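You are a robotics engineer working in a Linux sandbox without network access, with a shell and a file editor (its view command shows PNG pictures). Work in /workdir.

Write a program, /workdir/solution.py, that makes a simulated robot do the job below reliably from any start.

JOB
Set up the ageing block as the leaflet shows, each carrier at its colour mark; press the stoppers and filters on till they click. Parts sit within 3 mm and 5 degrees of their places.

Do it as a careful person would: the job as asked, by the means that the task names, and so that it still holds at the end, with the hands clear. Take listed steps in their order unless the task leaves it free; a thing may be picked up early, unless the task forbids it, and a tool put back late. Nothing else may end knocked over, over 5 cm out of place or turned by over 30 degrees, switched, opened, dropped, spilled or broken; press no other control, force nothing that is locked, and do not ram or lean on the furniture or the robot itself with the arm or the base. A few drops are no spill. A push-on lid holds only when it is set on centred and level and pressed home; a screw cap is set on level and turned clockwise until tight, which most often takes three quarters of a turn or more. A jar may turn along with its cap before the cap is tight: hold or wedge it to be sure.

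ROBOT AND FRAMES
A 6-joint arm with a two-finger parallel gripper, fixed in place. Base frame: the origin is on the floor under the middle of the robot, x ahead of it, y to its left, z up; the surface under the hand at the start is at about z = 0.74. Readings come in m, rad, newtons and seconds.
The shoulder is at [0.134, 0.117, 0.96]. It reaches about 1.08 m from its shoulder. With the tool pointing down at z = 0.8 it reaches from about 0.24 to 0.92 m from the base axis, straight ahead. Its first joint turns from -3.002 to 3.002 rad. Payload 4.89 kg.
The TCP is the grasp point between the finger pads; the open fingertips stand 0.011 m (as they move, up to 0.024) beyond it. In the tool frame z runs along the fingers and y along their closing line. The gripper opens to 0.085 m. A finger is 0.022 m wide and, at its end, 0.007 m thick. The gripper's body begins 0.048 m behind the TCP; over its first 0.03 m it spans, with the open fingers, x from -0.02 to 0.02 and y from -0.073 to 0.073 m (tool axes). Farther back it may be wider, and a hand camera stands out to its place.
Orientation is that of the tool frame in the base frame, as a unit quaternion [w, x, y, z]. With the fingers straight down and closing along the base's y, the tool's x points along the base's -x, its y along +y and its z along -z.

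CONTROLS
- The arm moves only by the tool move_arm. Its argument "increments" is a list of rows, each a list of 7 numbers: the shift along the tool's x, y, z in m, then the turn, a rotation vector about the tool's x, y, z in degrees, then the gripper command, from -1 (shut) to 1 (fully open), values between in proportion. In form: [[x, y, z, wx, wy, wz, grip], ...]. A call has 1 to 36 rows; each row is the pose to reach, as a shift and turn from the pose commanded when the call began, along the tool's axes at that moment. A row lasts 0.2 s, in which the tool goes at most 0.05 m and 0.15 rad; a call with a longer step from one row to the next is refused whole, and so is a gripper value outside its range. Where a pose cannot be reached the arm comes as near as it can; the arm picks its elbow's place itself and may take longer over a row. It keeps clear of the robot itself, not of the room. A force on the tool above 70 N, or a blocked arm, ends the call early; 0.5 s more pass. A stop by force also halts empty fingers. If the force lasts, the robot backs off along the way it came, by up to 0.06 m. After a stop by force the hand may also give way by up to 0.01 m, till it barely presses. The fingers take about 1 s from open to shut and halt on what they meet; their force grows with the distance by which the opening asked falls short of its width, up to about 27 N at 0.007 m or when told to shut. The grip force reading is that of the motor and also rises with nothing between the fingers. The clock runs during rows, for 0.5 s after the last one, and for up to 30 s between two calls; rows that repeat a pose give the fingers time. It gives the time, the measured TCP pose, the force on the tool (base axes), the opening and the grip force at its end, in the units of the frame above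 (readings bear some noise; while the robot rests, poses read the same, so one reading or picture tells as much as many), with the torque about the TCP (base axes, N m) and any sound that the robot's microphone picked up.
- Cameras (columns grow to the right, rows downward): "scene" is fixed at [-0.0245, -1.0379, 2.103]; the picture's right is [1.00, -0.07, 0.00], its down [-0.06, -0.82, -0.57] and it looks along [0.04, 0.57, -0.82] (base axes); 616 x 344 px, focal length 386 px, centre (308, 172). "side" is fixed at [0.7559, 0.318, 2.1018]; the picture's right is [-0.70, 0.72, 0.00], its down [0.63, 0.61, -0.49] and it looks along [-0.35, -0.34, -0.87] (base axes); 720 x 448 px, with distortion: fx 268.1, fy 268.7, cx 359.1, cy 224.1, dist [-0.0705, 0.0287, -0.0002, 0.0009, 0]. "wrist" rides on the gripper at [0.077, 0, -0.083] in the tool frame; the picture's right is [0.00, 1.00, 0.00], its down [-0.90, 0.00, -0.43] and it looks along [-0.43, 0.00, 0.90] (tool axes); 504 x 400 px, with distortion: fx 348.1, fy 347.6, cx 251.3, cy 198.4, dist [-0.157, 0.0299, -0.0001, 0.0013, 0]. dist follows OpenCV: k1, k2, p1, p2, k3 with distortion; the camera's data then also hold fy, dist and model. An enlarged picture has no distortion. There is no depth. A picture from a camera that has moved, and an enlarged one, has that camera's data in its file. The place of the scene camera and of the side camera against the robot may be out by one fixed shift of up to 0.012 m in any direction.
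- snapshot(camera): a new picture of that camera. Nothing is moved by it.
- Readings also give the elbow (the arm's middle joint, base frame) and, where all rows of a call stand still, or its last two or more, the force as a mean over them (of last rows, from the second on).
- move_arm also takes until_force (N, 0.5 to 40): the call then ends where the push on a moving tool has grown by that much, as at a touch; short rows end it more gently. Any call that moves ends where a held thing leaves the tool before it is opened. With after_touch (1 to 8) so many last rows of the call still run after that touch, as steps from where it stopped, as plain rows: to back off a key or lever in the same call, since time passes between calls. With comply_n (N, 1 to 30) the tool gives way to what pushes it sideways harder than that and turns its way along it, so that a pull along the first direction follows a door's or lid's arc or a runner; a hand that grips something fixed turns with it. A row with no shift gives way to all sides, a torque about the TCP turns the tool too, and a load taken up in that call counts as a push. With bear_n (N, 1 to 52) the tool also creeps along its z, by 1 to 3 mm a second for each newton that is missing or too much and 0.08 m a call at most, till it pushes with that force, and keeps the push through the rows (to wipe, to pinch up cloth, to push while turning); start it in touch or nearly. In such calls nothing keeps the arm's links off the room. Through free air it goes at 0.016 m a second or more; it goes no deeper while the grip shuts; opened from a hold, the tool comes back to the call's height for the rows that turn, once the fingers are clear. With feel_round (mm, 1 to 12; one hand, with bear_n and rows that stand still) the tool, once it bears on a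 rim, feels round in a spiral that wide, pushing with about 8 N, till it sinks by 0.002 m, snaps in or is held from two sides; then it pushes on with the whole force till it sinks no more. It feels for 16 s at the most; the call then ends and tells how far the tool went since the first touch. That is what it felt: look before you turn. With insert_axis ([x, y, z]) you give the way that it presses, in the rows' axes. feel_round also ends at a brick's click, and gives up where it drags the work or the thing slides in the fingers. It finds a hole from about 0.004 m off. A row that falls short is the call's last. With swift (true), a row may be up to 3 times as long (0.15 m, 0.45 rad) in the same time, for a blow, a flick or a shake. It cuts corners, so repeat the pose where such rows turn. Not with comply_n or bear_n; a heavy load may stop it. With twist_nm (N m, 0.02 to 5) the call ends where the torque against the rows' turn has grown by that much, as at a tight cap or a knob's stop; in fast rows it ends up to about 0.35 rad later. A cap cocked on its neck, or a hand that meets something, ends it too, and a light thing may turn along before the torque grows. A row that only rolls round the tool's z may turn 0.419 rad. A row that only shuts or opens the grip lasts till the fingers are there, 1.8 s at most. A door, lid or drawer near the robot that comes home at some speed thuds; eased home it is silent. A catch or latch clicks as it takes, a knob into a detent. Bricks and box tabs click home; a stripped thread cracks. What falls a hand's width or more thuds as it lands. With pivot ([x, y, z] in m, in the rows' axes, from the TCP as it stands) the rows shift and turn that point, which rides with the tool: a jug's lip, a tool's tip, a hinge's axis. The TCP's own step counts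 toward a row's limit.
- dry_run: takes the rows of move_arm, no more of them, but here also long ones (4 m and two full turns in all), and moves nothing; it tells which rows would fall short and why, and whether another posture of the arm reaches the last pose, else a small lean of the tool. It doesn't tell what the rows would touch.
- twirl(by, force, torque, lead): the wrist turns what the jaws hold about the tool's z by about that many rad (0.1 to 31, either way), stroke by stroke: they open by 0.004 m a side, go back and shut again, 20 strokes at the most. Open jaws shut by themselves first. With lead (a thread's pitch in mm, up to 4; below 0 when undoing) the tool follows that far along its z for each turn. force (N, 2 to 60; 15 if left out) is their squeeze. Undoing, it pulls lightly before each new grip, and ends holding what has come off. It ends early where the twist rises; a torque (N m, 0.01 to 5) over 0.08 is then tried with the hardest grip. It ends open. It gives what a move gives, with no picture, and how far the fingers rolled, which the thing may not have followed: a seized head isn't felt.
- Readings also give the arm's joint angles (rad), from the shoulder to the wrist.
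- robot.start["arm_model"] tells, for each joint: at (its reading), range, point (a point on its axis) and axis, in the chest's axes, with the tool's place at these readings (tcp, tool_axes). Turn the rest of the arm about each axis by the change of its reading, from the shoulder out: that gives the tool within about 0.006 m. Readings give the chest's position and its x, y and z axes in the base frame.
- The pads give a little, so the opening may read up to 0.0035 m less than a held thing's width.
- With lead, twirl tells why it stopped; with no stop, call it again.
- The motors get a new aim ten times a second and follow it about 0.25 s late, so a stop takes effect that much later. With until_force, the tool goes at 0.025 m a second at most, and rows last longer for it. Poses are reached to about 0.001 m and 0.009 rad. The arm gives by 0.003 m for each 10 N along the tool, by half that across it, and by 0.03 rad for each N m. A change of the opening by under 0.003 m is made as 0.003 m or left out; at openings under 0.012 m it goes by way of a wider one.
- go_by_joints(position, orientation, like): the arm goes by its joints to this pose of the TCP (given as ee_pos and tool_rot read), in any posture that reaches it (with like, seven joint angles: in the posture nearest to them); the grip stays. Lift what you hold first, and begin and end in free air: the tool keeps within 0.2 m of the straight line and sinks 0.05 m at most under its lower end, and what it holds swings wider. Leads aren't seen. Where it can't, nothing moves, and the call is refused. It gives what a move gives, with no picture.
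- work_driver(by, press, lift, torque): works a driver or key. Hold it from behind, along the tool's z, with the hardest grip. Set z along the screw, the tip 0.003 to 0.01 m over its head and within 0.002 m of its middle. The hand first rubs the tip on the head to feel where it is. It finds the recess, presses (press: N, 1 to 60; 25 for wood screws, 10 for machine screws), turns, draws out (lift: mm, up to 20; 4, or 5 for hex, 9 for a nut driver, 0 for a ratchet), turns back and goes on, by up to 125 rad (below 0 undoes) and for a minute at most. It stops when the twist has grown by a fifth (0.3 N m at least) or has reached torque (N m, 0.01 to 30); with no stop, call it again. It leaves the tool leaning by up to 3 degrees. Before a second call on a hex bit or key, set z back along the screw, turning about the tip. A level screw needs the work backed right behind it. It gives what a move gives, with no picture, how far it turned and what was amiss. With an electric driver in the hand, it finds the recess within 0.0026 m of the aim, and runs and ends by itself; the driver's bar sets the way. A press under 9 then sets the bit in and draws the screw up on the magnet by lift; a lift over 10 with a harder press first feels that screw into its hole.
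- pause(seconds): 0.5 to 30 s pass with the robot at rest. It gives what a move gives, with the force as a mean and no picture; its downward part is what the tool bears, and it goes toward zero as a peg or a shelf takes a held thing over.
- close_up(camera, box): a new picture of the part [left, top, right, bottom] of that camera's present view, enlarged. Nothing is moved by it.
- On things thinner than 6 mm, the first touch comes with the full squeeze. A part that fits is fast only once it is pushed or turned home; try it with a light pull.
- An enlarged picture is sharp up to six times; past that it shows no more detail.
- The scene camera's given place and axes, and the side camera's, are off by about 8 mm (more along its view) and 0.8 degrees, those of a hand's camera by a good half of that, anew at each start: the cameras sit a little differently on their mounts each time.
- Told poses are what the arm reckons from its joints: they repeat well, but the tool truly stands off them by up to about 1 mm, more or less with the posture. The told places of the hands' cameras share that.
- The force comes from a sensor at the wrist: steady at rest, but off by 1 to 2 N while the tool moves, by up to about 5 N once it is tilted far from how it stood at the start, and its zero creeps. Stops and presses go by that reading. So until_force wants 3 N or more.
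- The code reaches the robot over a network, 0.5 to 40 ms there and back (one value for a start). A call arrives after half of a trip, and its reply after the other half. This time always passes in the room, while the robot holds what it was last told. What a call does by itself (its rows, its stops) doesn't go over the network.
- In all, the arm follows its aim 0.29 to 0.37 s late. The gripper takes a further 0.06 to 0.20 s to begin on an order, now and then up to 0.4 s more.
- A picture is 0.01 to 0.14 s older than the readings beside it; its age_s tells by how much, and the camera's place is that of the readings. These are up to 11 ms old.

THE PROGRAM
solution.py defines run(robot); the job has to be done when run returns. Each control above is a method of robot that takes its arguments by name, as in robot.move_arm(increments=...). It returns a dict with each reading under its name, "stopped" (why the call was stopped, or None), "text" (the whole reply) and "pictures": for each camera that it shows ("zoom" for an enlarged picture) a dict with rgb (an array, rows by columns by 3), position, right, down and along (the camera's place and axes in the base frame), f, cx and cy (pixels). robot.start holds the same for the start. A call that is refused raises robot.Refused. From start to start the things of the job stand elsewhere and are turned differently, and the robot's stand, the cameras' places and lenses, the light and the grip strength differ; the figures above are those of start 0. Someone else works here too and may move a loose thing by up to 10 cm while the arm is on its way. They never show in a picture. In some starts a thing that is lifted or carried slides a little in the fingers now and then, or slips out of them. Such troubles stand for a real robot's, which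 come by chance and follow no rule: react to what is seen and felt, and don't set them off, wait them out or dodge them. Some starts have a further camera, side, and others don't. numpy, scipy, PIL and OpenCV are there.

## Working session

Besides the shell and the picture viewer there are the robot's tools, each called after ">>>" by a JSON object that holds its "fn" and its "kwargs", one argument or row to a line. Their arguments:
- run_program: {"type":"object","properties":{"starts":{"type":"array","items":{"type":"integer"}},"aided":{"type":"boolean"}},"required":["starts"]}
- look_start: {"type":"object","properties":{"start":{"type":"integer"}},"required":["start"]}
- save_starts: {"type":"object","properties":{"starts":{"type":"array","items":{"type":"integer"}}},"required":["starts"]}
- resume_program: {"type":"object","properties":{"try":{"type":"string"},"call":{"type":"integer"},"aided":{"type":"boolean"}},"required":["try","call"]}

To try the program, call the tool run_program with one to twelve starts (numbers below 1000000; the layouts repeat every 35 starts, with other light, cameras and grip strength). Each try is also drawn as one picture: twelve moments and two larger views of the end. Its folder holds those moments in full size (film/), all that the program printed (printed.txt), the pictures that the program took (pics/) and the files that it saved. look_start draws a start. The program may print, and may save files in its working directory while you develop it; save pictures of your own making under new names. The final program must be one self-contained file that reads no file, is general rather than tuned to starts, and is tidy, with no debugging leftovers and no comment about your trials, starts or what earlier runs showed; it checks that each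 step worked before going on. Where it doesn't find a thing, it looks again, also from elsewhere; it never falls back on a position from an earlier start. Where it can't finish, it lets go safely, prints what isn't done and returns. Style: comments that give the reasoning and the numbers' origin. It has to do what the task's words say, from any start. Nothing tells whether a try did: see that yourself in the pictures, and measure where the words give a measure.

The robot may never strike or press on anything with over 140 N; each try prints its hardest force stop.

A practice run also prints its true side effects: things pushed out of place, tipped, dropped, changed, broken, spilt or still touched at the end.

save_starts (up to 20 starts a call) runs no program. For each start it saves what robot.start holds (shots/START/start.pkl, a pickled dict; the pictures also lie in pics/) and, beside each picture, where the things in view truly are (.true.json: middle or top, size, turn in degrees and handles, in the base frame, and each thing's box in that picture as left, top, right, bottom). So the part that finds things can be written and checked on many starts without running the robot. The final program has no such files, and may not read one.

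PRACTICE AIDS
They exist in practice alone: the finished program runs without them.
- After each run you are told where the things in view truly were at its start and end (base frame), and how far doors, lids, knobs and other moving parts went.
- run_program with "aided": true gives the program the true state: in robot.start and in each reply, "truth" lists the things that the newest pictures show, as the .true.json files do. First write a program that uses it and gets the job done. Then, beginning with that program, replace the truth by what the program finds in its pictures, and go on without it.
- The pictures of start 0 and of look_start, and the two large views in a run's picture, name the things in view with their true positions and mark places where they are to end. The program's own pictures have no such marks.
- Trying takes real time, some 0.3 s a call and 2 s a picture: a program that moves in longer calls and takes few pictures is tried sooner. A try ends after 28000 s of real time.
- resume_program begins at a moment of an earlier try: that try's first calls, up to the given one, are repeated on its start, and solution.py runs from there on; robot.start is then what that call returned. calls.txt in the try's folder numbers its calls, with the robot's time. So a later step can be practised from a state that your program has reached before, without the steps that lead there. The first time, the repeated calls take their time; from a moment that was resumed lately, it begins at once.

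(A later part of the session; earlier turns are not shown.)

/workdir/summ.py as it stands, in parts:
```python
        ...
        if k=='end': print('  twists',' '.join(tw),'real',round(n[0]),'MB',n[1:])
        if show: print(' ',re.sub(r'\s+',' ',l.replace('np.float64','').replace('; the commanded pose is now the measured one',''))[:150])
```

>>> {"fn": "run_program", "kwargs": {
  "starts": [28,29,32,33,35,36,39,40]
}}

```text
start 28: the program ran to its end; ended at 928 s after 522 calls; force stops 0; side effects: none; picture: runs/033_start28/film.png
truly, at the start (base frame, m): ageing block middle [0.857, -0.255, 0.768], turned -81.0 degrees; ageing tube middle [0.644, -0.182, 0.795], turned -7.0 degrees; specimen carrier middle [0.815, -0.517, 0.823], turned -90.0 degrees; ageing tube middle [0.721, -0.176, 0.795], turned 83.0 degrees; specimen carrier middle [0.815, -0.587, 0.823], turned -90.0 degrees; ageing tube middle [0.662, 0.055, 0.795], turned 51.0 degrees; specimen carrier middle [0.815, -0.447, 0.823], turned -90.0 degrees; dial thermometer middle [0.715, -0.441, 0.757], turned -126.0 degrees; bored stopper middle [0.639, -0.088, 0.754], turned -169.0 degrees; air filter middle [0.637, -0.592, 0.752], turned -49.0 degrees; bored stopper middle [0.679, -0.306, 0.754], turned 61.0 degrees; air filter middle [0.636, -0.516, 0.752], turned -104.0 degrees; bored stopper middle [0.907, -0.076, 0.754], turned 29.0 degrees; air filter middle [0.897, -0.636, 0.752], turned 50.0 degrees; brown kit box right lid wing middle [0.682, 0.277, 0.741], turned to 0.0 degrees (shut 90.0, open 0.0); brown kit box right back ear middle [0.672, 0.389, 0.741], turned to 0.0 degrees (shut 90.0, open 0.0)
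truly, at the end (base frame, m): ageing block middle [0.857, -0.255, 0.768], turned -81.0 degrees; ageing tube middle [0.853, -0.232, 0.807], turned -6.0 degrees; specimen carrier middle [0.844, -0.174, 0.831], turned -79.0 degrees; ageing tube middle [0.863, -0.292, 0.807], turned 77.0 degrees; specimen carrier middle [0.853, -0.232, 0.831], turned -80.0 degrees; ageing tube middle [0.845, -0.174, 0.807], turned 39.0 degrees; specimen carrier middle [0.862, -0.292, 0.831], turned -80.0 degrees; dial thermometer middle [0.871, -0.344, 0.795], turned 50.0 degrees; bored stopper middle [0.853, -0.232, 0.862], turned 173.0 degrees; air filter middle [0.853, -0.232, 0.906], turned -18.0 degrees; bored stopper middle [0.845, -0.174, 0.862], turned 82.0 degrees; air filter middle [0.844, -0.174, 0.906], turned -73.0 degrees; bored stopper middle [0.863, -0.292, 0.862], turned 15.0 degrees; air filter middle [0.862, -0.292, 0.906], turned 141.0 degrees; ageing leaflet middle [1.047, -0.285, 0.873], turned -90.0 degrees; carrier board middle [0.77, -0.547, 0.759], turned -90.0 degrees
truly, parts that move: brown kit box right lid wing turns from 90 (shut) to 0 (open) degrees: 0 at the start, 0 to 0 on the way, 0 at the end; brown kit box right back ear turns from 90 (shut) to 0 (open) degrees: 0 at the start, 0 to 0 on the way, 0 at the end; brown kit box lid turns from 90 (shut) to 0 (open) degrees: 0 at the start, 0 to 0 on the way, 0 at the end; brown kit box lid flap turns from 90 (shut) to 0 (open) degrees: 0 at the start, 0 to 0 on the way, 0 at the end
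All is set up.

start 29: the program ran to its end; ended at 922 s after 517 calls; force stops 0; side effects: none; picture: runs/033_start29/film.png
truly, at the start (base frame, m): ageing block middle [0.791, -0.161, 0.768], turned -96.0 degrees; ageing tube middle [0.844, 0.071, 0.795], turned -84.0 degrees; specimen carrier middle [0.765, -0.417, 0.823], turned -90.0 degrees; ageing tube middle [0.604, -0.111, 0.795], turned 71.0 degrees; specimen carrier middle [0.765, -0.487, 0.823], turned -90.0 degrees; ageing tube middle [0.664, -0.05, 0.795], turned -172.0 degrees; specimen carrier middle [0.765, -0.347, 0.823], turned -90.0 degrees; dial thermometer middle [0.62, -0.585, 0.753], turned -64.0 degrees; bored stopper middle [0.671, -0.113, 0.754], turned 133.0 degrees; air filter middle [0.771, -0.655, 0.752], turned 19.0 degrees; bored stopper middle [0.606, -0.174, 0.754], turned 81.0 degrees; air filter middle [0.907, -0.467, 0.752], turned 60.0 degrees; bored stopper middle [0.682, -0.245, 0.754], turned 12.0 degrees; air filter middle [0.847, -0.394, 0.752], turned -41.0 degrees
truly, at the end (base frame, m): ageing block middle [0.791, -0.161, 0.768], turned -96.0 degrees; ageing tube middle [0.793, -0.139, 0.807], turned -97.0 degrees; specimen carrier middle [0.801, -0.08, 0.831], turned -95.0 degrees; ageing tube middle [0.788, -0.199, 0.807], turned 74.0 degrees; specimen carrier middle [0.794, -0.139, 0.831], turned -94.0 degrees; ageing tube middle [0.8, -0.08, 0.807], turned -171.0 degrees; specimen carrier middle [0.788, -0.2, 0.831], turned -95.0 degrees; dial thermometer middle [0.781, -0.251, 0.796], turned -17.0 degrees; bored stopper middle [0.8, -0.08, 0.862], turned 143.0 degrees; air filter middle [0.788, -0.199, 0.906], turned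 43.0 degrees; bored stopper middle [0.793, -0.139, 0.862], turned 91.0 degrees; air filter middle [0.794, -0.139, 0.906], turned 78.0 degrees; bored stopper middle [0.788, -0.199, 0.862], turned 21.0 degrees; air filter middle [0.8, -0.08, 0.906], turned -24.0 degrees; ageing leaflet middle [0.997, -0.185, 0.873], turned -90.0 degrees; carrier board middle [0.72, -0.447, 0.759], turned -90.0 degrees
truly, parts that move: brown kit box lid turns from 90 (shut) to 0 (open) degrees: 0 at the start, 0 to 0 on the way, 0 at the end; brown kit box right lid wing turns from 90 (shut) to 0 (open) degrees: 0 at the start, 0 to 0 on the way, 0 at the end; brown kit box lid flap turns from 90 (shut) to 0 (open) degrees: 0 at the start, 0 to 0 on the way, 0 at the end
All is set up.

start 32: the program ran to its end; ended at 956 s after 520 calls; force stops 0; side effects: none; picture: runs/033_start32/film.png
truly, at the start (base frame, m): ageing block middle [0.791, 0.019, 0.768], turned -175.0 degrees; ageing tube middle [0.793, 0.21, 0.795], turned -74.0 degrees; specimen carrier middle [0.815, -0.167, 0.823], turned -90.0 degrees; ageing tube middle [0.663, 0.348, 0.795], turned 142.0 degrees; specimen carrier middle [0.815, -0.237, 0.823], turned -90.0 degrees; ageing tube middle [0.699, 0.234, 0.795], turned 143.0 degrees; specimen carrier middle [0.815, -0.097, 0.823], turned -90.0 degrees; dial thermometer middle [0.956, -0.226, 0.749], turned -5.0 degrees; bored stopper middle [0.705, 0.177, 0.754], turned -86.0 degrees; air filter middle [0.865, -0.25, 0.752], turned 177.0 degrees; bored stopper middle [0.851, 0.178, 0.754], turned 79.0 degrees; air filter middle [1.018, -0.202, 0.752], turned 101.0 degrees; bored stopper middle [0.642, 0.167, 0.754],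 turned 38.0 degrees; air filter middle [0.642, -0.156, 0.752], turned -144.0 degrees; carrier board middle [0.77, -0.197, 0.759], turned -90.0 degrees; blue plug middle [0.706, -0.401, 0.746], turned 1.0 degrees
truly, at the end (base frame, m): ageing block middle [0.791, 0.019, 0.768], turned -175.0 degrees; ageing tube middle [0.813, 0.02, 0.807], turned -92.0 degrees; specimen carrier middle [0.872, 0.026, 0.831], turned 6.0 degrees; ageing tube middle [0.753, 0.016, 0.807], turned 112.0 degrees; specimen carrier middle [0.813, 0.02, 0.831], turned 5.0 degrees; ageing tube middle [0.872, 0.026, 0.807], turned 125.0 degrees; specimen carrier middle [0.753, 0.017, 0.831], turned 6.0 degrees; dial thermometer middle [0.701, 0.012, 0.795], turned -81.0 degrees; bored stopper middle [0.753, 0.016, 0.862], turned -95.0 degrees; air filter middle [0.813, 0.02, 0.906], turned -172.0 degrees; bored stopper middle [0.872, 0.026, 0.862], turned 56.0 degrees; air filter middle [0.753, 0.017, 0.906], turned 152.0 degrees; bored stopper middle [0.813, 0.02, 0.862], turned 12.0 degrees; air filter middle [0.872, 0.026, 0.906], turned -125.0 degrees; ageing leaflet middle [1.047, 0.065, 0.873], turned -90.0 degrees; carrier board middle [0.77, -0.197, 0.759], turned -90.0 degrees
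truly, parts that move: brown kit box right lid wing turns from 90 (shut) to 0 (open) degrees: 0 at the start, 0 to 0 on the way, 0 at the end; brown kit box lid flap turns from 90 (shut) to 0 (open) degrees: 0 at the start, 0 to 0 on the way, 0 at the end
All is set up.

start 33: the program ran to its end; ended at 918 s after 523 calls; force stops 0; side effects: none; picture: runs/033_start33/film.png
truly, at the start (base frame, m): ageing block middle [0.321, 0.756, 0.768], turned -42.0 degrees; ageing tube middle [0.005, 0.76, 0.795], turned -64.0 degrees; specimen carrier middle [0.517, 0.542, 0.823], turned -50.0 degrees; ageing tube middle [0.192, 0.692, 0.795], turned -95.0 degrees; specimen carrier middle [0.562, 0.489, 0.823], turned -50.0 degrees; ageing tube middle [0.063, 0.837, 0.803], turned 136.0 degrees; specimen carrier middle [0.472, 0.596, 0.823], turned -50.0 degrees; dial thermometer middle [0.404, 0.369, 0.749], turned -157.0 degrees; bored stopper middle [-0.068, 0.835, 0.754], turned -152.0 degrees; air filter middle [0.692, 0.484, 0.752], turned 107.0 degrees; bored stopper middle [0.282, 0.547, 0.754], turned 81.0 degrees; air filter middle [0.434, 0.519, 0.76], turned -73.0 degrees; bored stopper middle [0.313, 0.611, 0.754], turned -106.0 degrees; air filter middle [0.39, 0.494, 0.76], turned 68.0 degrees; blue plug middle [0.571, 0.286, 0.746], turned 46.0 degrees; blue plug middle [0.596, 0.312, 0.746], turned 46.0 degrees
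truly, at the end (base frame, m): ageing block middle [0.321, 0.756, 0.768], turned -42.0 degrees; ageing tube middle [0.305, 0.771, 0.807], turned -84.0 degrees; specimen carrier middle [0.261, 0.813, 0.831], turned -42.0 degrees; ageing tube middle [0.261, 0.812, 0.807], turned -98.0 degrees; specimen carrier middle [0.305, 0.771, 0.831], turned -43.0 degrees; ageing tube middle [0.349, 0.731, 0.807], turned 110.0 degrees; specimen carrier middle [0.349, 0.732, 0.831], turned -43.0 degrees; dial thermometer middle [0.388, 0.696, 0.795], turned 139.0 degrees; bored stopper middle [0.261, 0.812, 0.862], turned 174.0 degrees; air filter middle [0.305, 0.771, 0.906], turned 140.0 degrees; bored stopper middle [0.305, 0.771, 0.862], turned 84.0 degrees; air filter middle [0.349, 0.732, 0.906], turned -56.0 degrees; bored stopper middle [0.349, 0.731, 0.862], turned -103.0 degrees; air filter middle [0.261, 0.813, 0.906], turned 93.0 degrees; ageing leaflet middle [0.5, 0.833, 0.873], turned -45.0 degrees; carrier board middle [0.502, 0.49, 0.759], turned -50.0 degrees
truly, parts that move: brown kit box lid flap turns from 90 (shut) to 0 (open) degrees: 0 at the start, 0 to 0 on the way, 0 at the end; brown kit box right lid wing turns from 90 (shut) to 0 (open) degrees: 0 at the start, 0 to 0 on the way, 0 at the end
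All is set up.

start 35: the program ran to its end; ended at 1087 s after 595 calls; force stops 0; side effects: none; picture: runs/033_start35/film.png
truly, at the start (base frame, m): ageing block middle [0.823, -0.208, 0.768], turned -93.0 degrees; ageing tube middle [0.871, 0.21, 0.756], turned 137.0 degrees; specimen carrier middle [0.8, -0.475, 0.823], turned -88.0 degrees; ageing tube middle [0.716, -0.216, 0.795], turned -30.0 degrees; specimen carrier middle [0.803, -0.545, 0.823], turned -88.0 degrees; ageing tube middle [0.654, -0.312, 0.795], turned -180.0 degrees; specimen carrier middle [0.798, -0.405, 0.823], turned -88.0 degrees; dial thermometer middle [0.798, -0.637, 0.753], turned -104.0 degrees; bored stopper middle [0.705, 0.049, 0.762], turned 76.0 degrees; air filter middle [0.745, -0.423, 0.76], turned -110.0 degrees; bored stopper middle [0.644, -0.153, 0.754], turned 85.0 degrees; air filter middle [0.597, -0.547, 0.752], turned 179.0 degrees; bored stopper middle [0.604, 0.107, 0.754], turned 146.0 degrees; air filter middle [0.682, -0.452, 0.76], turned -110.0 degrees
truly, at the end (base frame, m): ageing block middle [0.823, -0.208, 0.768], turned -93.0 degrees; ageing tube middle [0.822, -0.247, 0.807], turned 102.0 degrees; specimen carrier middle [0.828, -0.125, 0.831], turned -92.0 degrees; ageing tube middle [0.828, -0.126, 0.807], turned -19.0 degrees; specimen carrier middle [0.826, -0.186, 0.831], turned -93.0 degrees; ageing tube middle [0.825, -0.186, 0.807], turned -165.0 degrees; specimen carrier middle [0.823, -0.247, 0.831], turned -92.0 degrees; dial thermometer middle [0.818, -0.297, 0.796], turned 59.0 degrees; bored stopper middle [0.828, -0.126, 0.862], turned 65.0 degrees; air filter middle [0.826, -0.186, 0.906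], turned -90.0 degrees; bored stopper middle [0.825, -0.186, 0.862], turned 88.0 degrees; air filter middle [0.828, -0.125, 0.906], turned -147.0 degrees; bored stopper middle [0.822, -0.247, 0.862], turned 122.0 degrees; air filter middle [0.822, -0.247, 0.906], turned -46.0 degrees; ageing leaflet middle [0.997, -0.235, 0.873], turned -90.0 degrees; carrier board middle [0.757, -0.507, 0.759], turned -88.0 degrees
truly, parts that move: brown kit box lid turns from 90 (shut) to 0 (open) degrees: -0 at the start, -0 to -0 on the way, -0 at the end; brown kit box right lid wing turns from 90 (shut) to 0 (open) degrees: 0 at the start, 0 to 0 on the way, 0 at the end; brown kit box lid flap turns from 90 (shut) to 0 (open) degrees: -0 at the start, -0 to -0 on the way, -0 at the end; brown kit box left lid wing turns from 90 (shut) to 0 (open) degrees: 0 at the start, 0 to 0 on the way, 0 at the end
filter for bore 1: the fingers didn't get hold of the filter
All is set up.

start 36: the program ran to its end; ended at 982 s after 541 calls; force stops 0; side effects: none; picture: runs/033_start36/film.png
truly, at the start (base frame, m): ageing block middle [0.816, -0.118, 0.768], turned -90.0 degrees; ageing tube middle [0.912, 0.044, 0.795], turned 18.0 degrees; specimen carrier middle [0.815, -0.367, 0.823], turned -90.0 degrees; ageing tube middle [0.699, 0.013, 0.795], turned -156.0 degrees; specimen carrier middle [0.815, -0.437, 0.823], turned -90.0 degrees; ageing tube middle [0.684, -0.178, 0.795], turned 92.0 degrees; specimen carrier middle [0.815, -0.297, 0.823], turned -90.0 degrees; dial thermometer middle [0.639, -0.301, 0.749], turned 171.0 degrees; bored stopper middle [0.654, 0.078, 0.754], turned -165.0 degrees; air filter middle [0.725, -0.513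, 0.76], turned -137.0 degrees; bored stopper middle [0.642, 0.244, 0.754], turned 118.0 degrees; air filter middle [0.641, -0.447, 0.752], turned -65.0 degrees; bored stopper middle [0.69, -0.08, 0.754], turned 20.0 degrees; air filter middle [0.779, -0.523, 0.76], turned 68.0 degrees
truly, at the end (base frame, m): ageing block middle [0.816, -0.118, 0.768], turned -90.0 degrees; ageing tube middle [0.815, -0.037, 0.807], turned 10.0 degrees; specimen carrier middle [0.816, -0.037, 0.831], turned -90.0 degrees; ageing tube middle [0.816, -0.156, 0.807], turned -171.0 degrees; specimen carrier middle [0.815, -0.096, 0.831], turned -89.0 degrees; ageing tube middle [0.814, -0.096, 0.807], turned 106.0 degrees; specimen carrier middle [0.816, -0.155, 0.831], turned -90.0 degrees; dial thermometer middle [0.817, -0.208, 0.795], turned 29.0 degrees; bored stopper middle [0.815, -0.037, 0.862], turned -173.0 degrees; air filter middle [0.816, -0.037, 0.906], turned -107.0 degrees; bored stopper middle [0.814, -0.096, 0.862], turned 96.0 degrees; air filter middle [0.815, -0.096, 0.906], turned -35.0 degrees; bored stopper middle [0.816, -0.156, 0.862], turned 19.0 degrees; air filter middle [0.816, -0.155, 0.906], turned 91.0 degrees; ageing leaflet middle [1.007, -0.255, 0.873], turned -94.0 degrees; carrier board middle [0.77, -0.397, 0.759], turned -90.0 degrees
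truly, parts that move: brown kit box right lid wing turns from 90 (shut) to 0 (open) degrees: 0 at the start, 0 to 0 on the way, 0 at the end; brown kit box lid turns from 90 (shut) to 0 (open) degrees: 0 at the start, 0 to 0 on the way, 0 at the end; brown kit box lid flap turns from 90 (shut) to 0 (open) degrees: 0 at the start, 0 to 0 on the way, 0 at the end
All is set up.

start 39: the program ran to its end; ended at 1010 s after 574 calls; force stops 0; side effects: none; picture: runs/033_start39/film.png
truly, at the start (base frame, m): ageing block middle [0.758, 0.198, 0.768], turned -92.0 degrees; ageing tube middle [0.625, 0.223, 0.795], turned -34.0 degrees; specimen carrier middle [0.715, -0.067, 0.823], turned -90.0 degrees; ageing tube middle [0.594, 0.281, 0.795], turned 3.0 degrees; specimen carrier middle [0.715, -0.137, 0.823], turned -90.0 degrees; ageing tube middle [0.558, 0.343, 0.795], turned -124.0 degrees; specimen carrier middle [0.715, 0.003, 0.823], turned -90.0 degrees; dial thermometer middle [0.53, -0.064, 0.749], turned 15.0 degrees; bored stopper middle [0.792, 0.427, 0.754], turned -154.0 degrees; air filter middle [0.845, -0.213, 0.752], turned -160.0 degrees; bored stopper middle [0.664, 0.541, 0.762], turned 32.0 degrees; air filter middle [0.554, -0.17, 0.752], turned 173.0 degrees; bored stopper middle [0.628, 0.083, 0.754], turned -81.0 degrees; air filter middle [0.856, -0.111, 0.752], turned -49.0 degrees; tube board middle [0.67, 0.462, 0.759], turned -90.0 degrees
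truly, at the end (base frame, m): ageing block middle [0.758, 0.198, 0.768], turned -92.0 degrees; ageing tube middle [0.756, 0.161, 0.807], turned -49.0 degrees; specimen carrier middle [0.761, 0.281, 0.831], turned -91.0 degrees; ageing tube middle [0.761, 0.281, 0.807], turned 0.0 degrees; specimen carrier middle [0.758, 0.22, 0.831], turned -91.0 degrees; ageing tube middle [0.757, 0.22, 0.807], turned -140.0 degrees; specimen carrier middle [0.756, 0.16, 0.831], turned -94.0 degrees; dial thermometer middle [0.755, 0.107, 0.795], turned 140.0 degrees; bored stopper middle [0.756, 0.161, 0.862], turned -179.0 degrees; air filter middle [0.761, 0.281, 0.906], turned -123.0 degrees; bored stopper middle [0.757, 0.22, 0.862], turned 20.0 degrees; air filter middle [0.756, 0.16, 0.906], turned -152.0 degrees; bored stopper middle [0.761, 0.281, 0.862], turned -55.0 degrees; air filter middle [0.758, 0.22, 0.906], turned -23.0 degrees; ageing leaflet middle [0.934, 0.183, 0.873], turned -90.0 degrees; carrier board middle [0.67, -0.097, 0.759], turned -90.0 degrees
truly, parts that move: brown kit box right lid wing turns from 90 (shut) to 0 (open) degrees: 0 at the start, 0 to 0 on the way, 0 at the end; brown kit box lid flap turns from 90 (shut) to 0 (open) degrees: 0 at the start, 0 to 0 on the way, 0 at the end
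tube for bore 1: the tube didn't come up (stopped in row 2: the held thing left the tool; the commanded pose is now the measured one)
All is set up.

start 40: the program ran to its end; ended at 1014 s after 562 calls; force stops 0; side effects: none; picture: runs/033_start40/film.png
truly, at the start (base frame, m): ageing block middle [0.669, -0.058, 0.768], turned -91.0 degrees; ageing tube middle [0.715, 0.281, 0.803], turned 124.0 degrees; specimen carrier middle [0.739, -0.312, 0.823], turned -82.0 degrees; ageing tube middle [0.843, 0.155, 0.795], turned 80.0 degrees; specimen carrier middle [0.749, -0.382, 0.823], turned -82.0 degrees; ageing tube middle [0.806, 0.025, 0.795], turned 2.0 degrees; specimen carrier middle [0.729, -0.243, 0.823], turned -82.0 degrees; dial thermometer middle [0.902, -0.384, 0.749], turned 2.0 degrees; bored stopper middle [0.593, 0.14, 0.754], turned 151.0 degrees; air filter middle [0.833, -0.359, 0.752], turned -18.0 degrees; bored stopper middle [0.714, 0.207, 0.762], turned -172.0 degrees; air filter middle [0.577, -0.473, 0.752], turned -147.0 degrees; bored stopper middle [0.609, 0.251, 0.754], turned -163.0 degrees; air filter middle [0.85, -0.306, 0.752], turned -153.0 degrees; tube board middle [0.72, 0.212, 0.759], turned -90.0 degrees; brown kit box lid flap middle [0.74, 0.377, 0.741], turned to 0.0 degrees (shut 90.0, open 0.0)
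truly, at the end (base frame, m): ageing block middle [0.669, -0.058, 0.768], turned -91.0 degrees; ageing tube middle [0.668, -0.096, 0.807], turned 68.0 degrees; specimen carrier middle [0.673, 0.023, 0.831], turned -91.0 degrees; ageing tube middle [0.669, -0.037, 0.807], turned 62.0 degrees; specimen carrier middle [0.669, -0.037, 0.831], turned -91.0 degrees; ageing tube middle [0.672, 0.023, 0.807], turned 0.0 degrees; specimen carrier middle [0.668, -0.096, 0.831], turned -90.0 degrees; dial thermometer middle [0.666, -0.148, 0.796], turned 18.0 degrees; bored stopper middle [0.672, 0.023, 0.862], turned 148.0 degrees; air filter middle [0.669, -0.037, 0.906], turned 3.0 degrees; bored stopper middle [0.669, -0.037, 0.862], turned 164.0 degrees; air filter middle [0.668, -0.096, 0.906], turned 171.0 degrees; bored stopper middle [0.668, -0.096, 0.862], turned 159.0 degrees; air filter middle [0.673, 0.023, 0.906], turned -132.0 degrees; carrier board middle [0.698, -0.348, 0.759], turned -82.0 degrees; ageing leaflet middle [0.997, -0.085, 0.873], turned -90.0 degrees
truly, parts that move: brown kit box lid flap turns from 90 (shut) to 0 (open) degrees: 0 at the start, 0 to 0 on the way, 0 at the end; brown kit box right lid wing turns from 90 (shut) to 0 (open) degrees: 0 at the start, 0 to 0 on the way, 0 at the end; brown kit box lid turns from 90 (shut) to 0 (open) degrees: 0 at the start, 0 to 0 on the way, 0 at the end
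All is set up.
```

```bash
cd /workdir; python3 summ.py 33 | grep -v doubtful; ls pics | head -50; rm -rf src_run033; cp -r src src_run033
```

```text
== runs/033_start28
  258 held thermometer 0.8046 [-1.307 1.478 -1.26 ] [-0.228 -0.236 0.08 ] first 0.8046 other 0.8183 [n003] 
  893 taken filter 0.07563 [ 0.072 -0.25 -0.047] [ 0.019 0. -0.015] [-0.001 0. ] [n073] 
  twists 1.3 1.3 1.1 2.5 1.2 1.0 2.3 1.2 1.0 real 708 MB [325.0]
== runs/033_start29
  294 sits thermometer [0.828 0.923] [-1.697 -0.135 -0.218] 2.71 [n005] 
  565 held carrier 0.9086 [ 0.329 0.127 -1.688] [-0.118 0.237 -0.254] first 0.9086 other 0.9126 [n035] 
  twists 0.1 0.6 0.4 0.3 0.6 0.2 0.5 1.1 0.2 real 740 MB [332.0]
== runs/033_start32
  263 plan thermometer 5.606 True -52.5 31.9 52.5 
  287 held thermometer 0.6803 [2.988 1.741 2.746] [ 0.047 -0.531 -0.029] first 0.6803 other 0.7032 [n003] 
  480 held carrier 0.8196 [ 0.666 -1.047 1.05 ] [ 0.194 0.234 -0.382] first 0.8196 other 0.783 [n023] 
  563 sits carrier [0.533 0.461] [-0.459 -0.48 0.165] 0.1192 [n031] 
  twists 1.8 1.8 1.1 1.4 0.7 1.3 1.6 1.0 1.4 real 755 MB [324.0]
== runs/033_start33
  258 held thermometer 0.9403 [-0.625 1.051 -1.307] [ 0.098 1.086 -0.624] first 0.9403 other 0.9415 [n003] 
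  607 !! None stopped in row 3: the held thing left the tool [-0.067 0.835 0.781] 0.0325 
  608 taken stopper 0.9278 [-2.525 -0.621 -0.04 ] [-0.166 0.001 -0.019] [0.009 0.024] [n040] 
  twists -0.0 -0.3 -0.3 -0.0 -0.1 -0.4 0.0 -0.2 -0.3 real 686 MB [322.0]
== runs/033_start35
  278 held thermometer 0.9323 [-1.392 0.493 -2.406] [ 0.028 0.187 -0.018] first 0.9323 other 0.9334 [n003] 
  406 plan tube 7.28 False -90 15 0 
  438 set down tube [ 0.64 -0.529 0.02 ] stopped in row 7: the force on the tool changed by as much as was asked; the commanded pose now lies on the row
  478 held tube 0.7417 [-1.204 -0.817 -0.973] [ 0.032 0.046 -0.028] first 0.7417 other 0.7266 [n020] 
  862 TROUBLE the fingers didn't get hold of the filter 
  980 inspect filter 0.1498 [ 0.671 -0.459 0.761] 114 0.0285 
  twists 0.8 -0.4 0.9 0.8 -0.5 1.1 0.7 -0.7 1.2 real 813 MB [338.0]
== runs/033_start36
  251 plan thermometer 6.713 False -82.5 1.36 1.5 
  278 set down thermometer [0.385 0.361 1.308] stopped in row 6: the force on the tool changed by as much as was asked; the commanded pose now lies on t
  317 held thermometer 0.8493 [ 0.949 -2.458 1.397] [ 0.328 -0.436 -0.042] first 0.8493 other 0.8558 [n005] 
  341 sits thermometer [0.919 0.931] [-0.183 -0.496 -0.034] 3.548 [n007] 
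  589 sits carrier [0.423 0.568] [ 0.077 -0.612 0.846] 1.42 [n033] 
  614 held carrier 0.8675 [-0.287 -0.19 1.563] [ 0.188 0.032 -0.204] first 0.8675 other 0.8671 [n037] 
  twists 0.1 0.8 0.2 0.1 0.8 0.0 0.0 0.7 -0.0 real 752 MB [325.0]
== runs/033_start39
  304 TROUBLE the tube didn't come up (stopped in row 2: the held thing left the tool) 
  435 held tube 0.6948 [-3.559 0.231 4.649] [-0.121 2.514 0.287] first 0.6513 other 0.6948 [n015] 
  578 held carrier 0.8018 [-0.567 -0.539 0.725] [ 0.203 0.09 -5.323] first 0.8018 other 0.8018 [n032] 
  884 held filter 0.7921 [ 0.352 -0.26 1.876] [-0.016 0.734 0.01 ] first 0.7921 other 0.7914 [n067] 
  twists 0.1 0.5 0.1 0.3 0.6 -5.8 -2.3 0.7 0.6 -2.3 real 752 MB [342.0]
== runs/033_start40
  235 inspect tube 0.4178 [ 0.849 -0.73 0.793] 140.3 0.1147 
  274 plan thermometer 6.592 False -82.5 8.084 1.5 
  296 set down thermometer [ 0.338 -0.603 1.108] stopped in row 6: the force on the tool changed by as much as was asked; the commanded pose now lies on
  332 held thermometer 0.9648 [-0.175 0.605 -1.45 ] [ 0.065 1.037 -0.126] first 0.9648 other 0.9636 [n005] 
  512 held carrier 0.8649 [ 0.776 -0.322 2.118] [-0.196 0.399 -0.593] first 0.8649 other 0.858 [n025] 
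  777 held stopper 0.9634 [ 1.541 -0.446 -1.099] [-0.07 1.609 0.121] first 0.915 other 0.9634 [n057] 
  920 plan filter 12.4 False -120 59.95 30 
  948 set down filter [ 0.582 0.049 -1.086] stopped in row 8: the force on the tool changed by as much as was asked; the commanded pose now lies on the 
  twists 0.5 0.5 0.9 0.2 0.6 1.2 0.5 0.7 1.1 real 796 MB [325.0]
m.png
```

View /workdir/runs/033_start39/film.png

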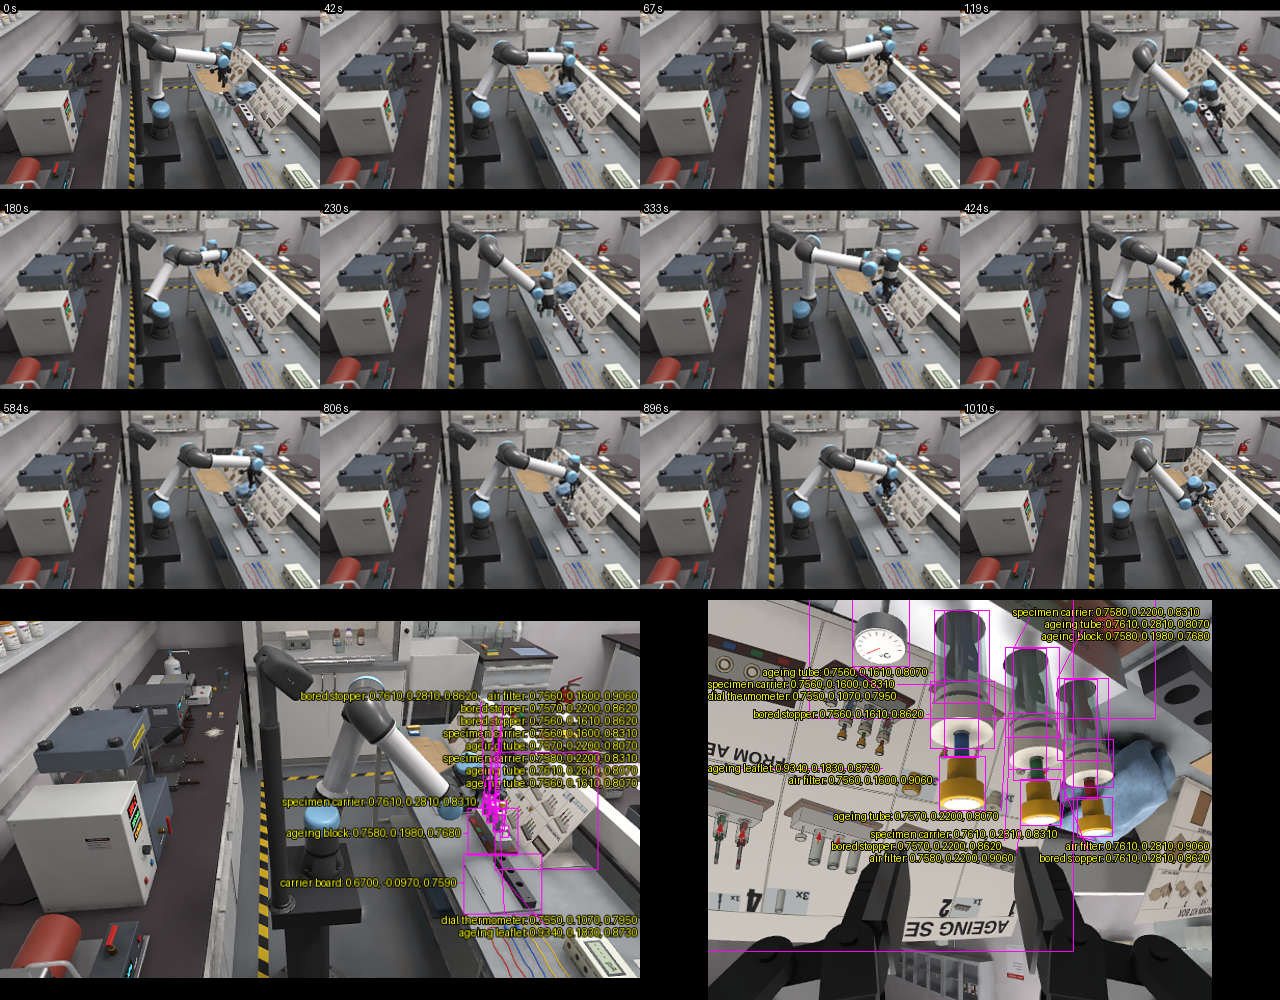

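```bash
cd /workdir; ls runs | head -30 | tr '\n' ' '; for d in runs/001* runs/002* runs/003*; do echo $d; ls $d/pics | grep png | tr '\n' ' ' | cut -c1-400; echo; done; sed 's/np.float64//g' runs/033_start33/log.txt | grep -B3 -A3 "left the tool" | cut -c1-160
```

```text
003_start0 004_start0 005_start0 006_start0 006_start3 006_start7 006_start8 007_start0 008_start0 008_start2 009_start1 009_start10 009_start11 009_start12 009_start13 009_start3 009_start4 009_start5 009_start6 009_start7 009_start8 009_start9 010_start14 010_start15 010_start16 010_start17 010_start18 010_start19 010_start20 010_start21 runs/001*

runs/002*

runs/003_start0
000_scene.png 000_side.png 000_wrist.png 001_zoom.png 002_zoom.png 003_zoom.png 004_zoom.png 005_zoom.png 

595 inspect stopper 0.9562 [-0.067  0.835  0.755] 0.1384 0.0003698 
595 plan stopper 0.2456 True 0 0.1384 4.518e-06 
602 hover stopper [0.976] 0.0008631 True [n039]
607 !! None stopped in row 3: the held thing left the tool; the commanded pose is now the measured one [-0.067  0.835  0.781] 0.0325 
608 grip stopper 0.0315 0.036 0 9 [-0.6  0.1  0. ] 
608 taken stopper 0.9278 [-2.525 -0.621 -0.04 ] [-0.166  0.001 -0.019] [0.009 0.024] [n040]
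614 held stopper 0.8964 [0.069 0.483 0.054] [-0.05   0.097  0.008] first 0.8964 other 0.9142 [n041]ls: cannot access 'runs/001*/pics': No such file or directory
ls: cannot access 'runs/002*/pics': No such file or directory
```

```bash
cd /workdir; for d in runs/003* runs/004* runs/005*; do ls $d/pics | grep png | tr '\n' ' ' | cut -c1-600; echo; done; python3 - <<'E'
import cv2,glob,numpy as np
fs=sorted(glob.glob('runs/003_start0/pics/*zoom.png'))+sorted(glob.glob('runs/004_start0/pics/*zoom.png'))[:7]
ims=[cv2.resize(cv2.imread(f),(504,400)) for f in fs]
for i,f in zip(ims,fs): cv2.putText(i,f[5:],(3,14),0,.45,(0,255,255))
ims+=[ims[0]*0]*(-len(ims)%4)
cv2.imwrite('pics/m.png',np.vstack([np.hstack(ims[k:k+4]) for k in range(0,len(ims),4)]))
E
```

```text
000_scene.png 000_side.png 000_wrist.png 001_zoom.png 002_zoom.png 003_zoom.png 004_zoom.png 005_zoom.png 

000_scene.png 000_side.png 000_wrist.png 002_wrist.png 003_zoom.png 004_zoom.png 005_zoom.png 006_zoom.png 007_zoom.png 008_zoom.png 

000_scene.png 000_side.png 000_wrist.png 002_wrist.png 003_zoom.png 004_zoom.png 005_zoom.png 006_zoom.png 009_wrist.png 011_wrist.png 012_zoom.png 013_zoom.png 015_wrist.png 016_zoom.png 017_zoom.png 018_zoom.png 021_wrist.png 023_wrist.png 024_zoom.png 025_zoom.png 
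```

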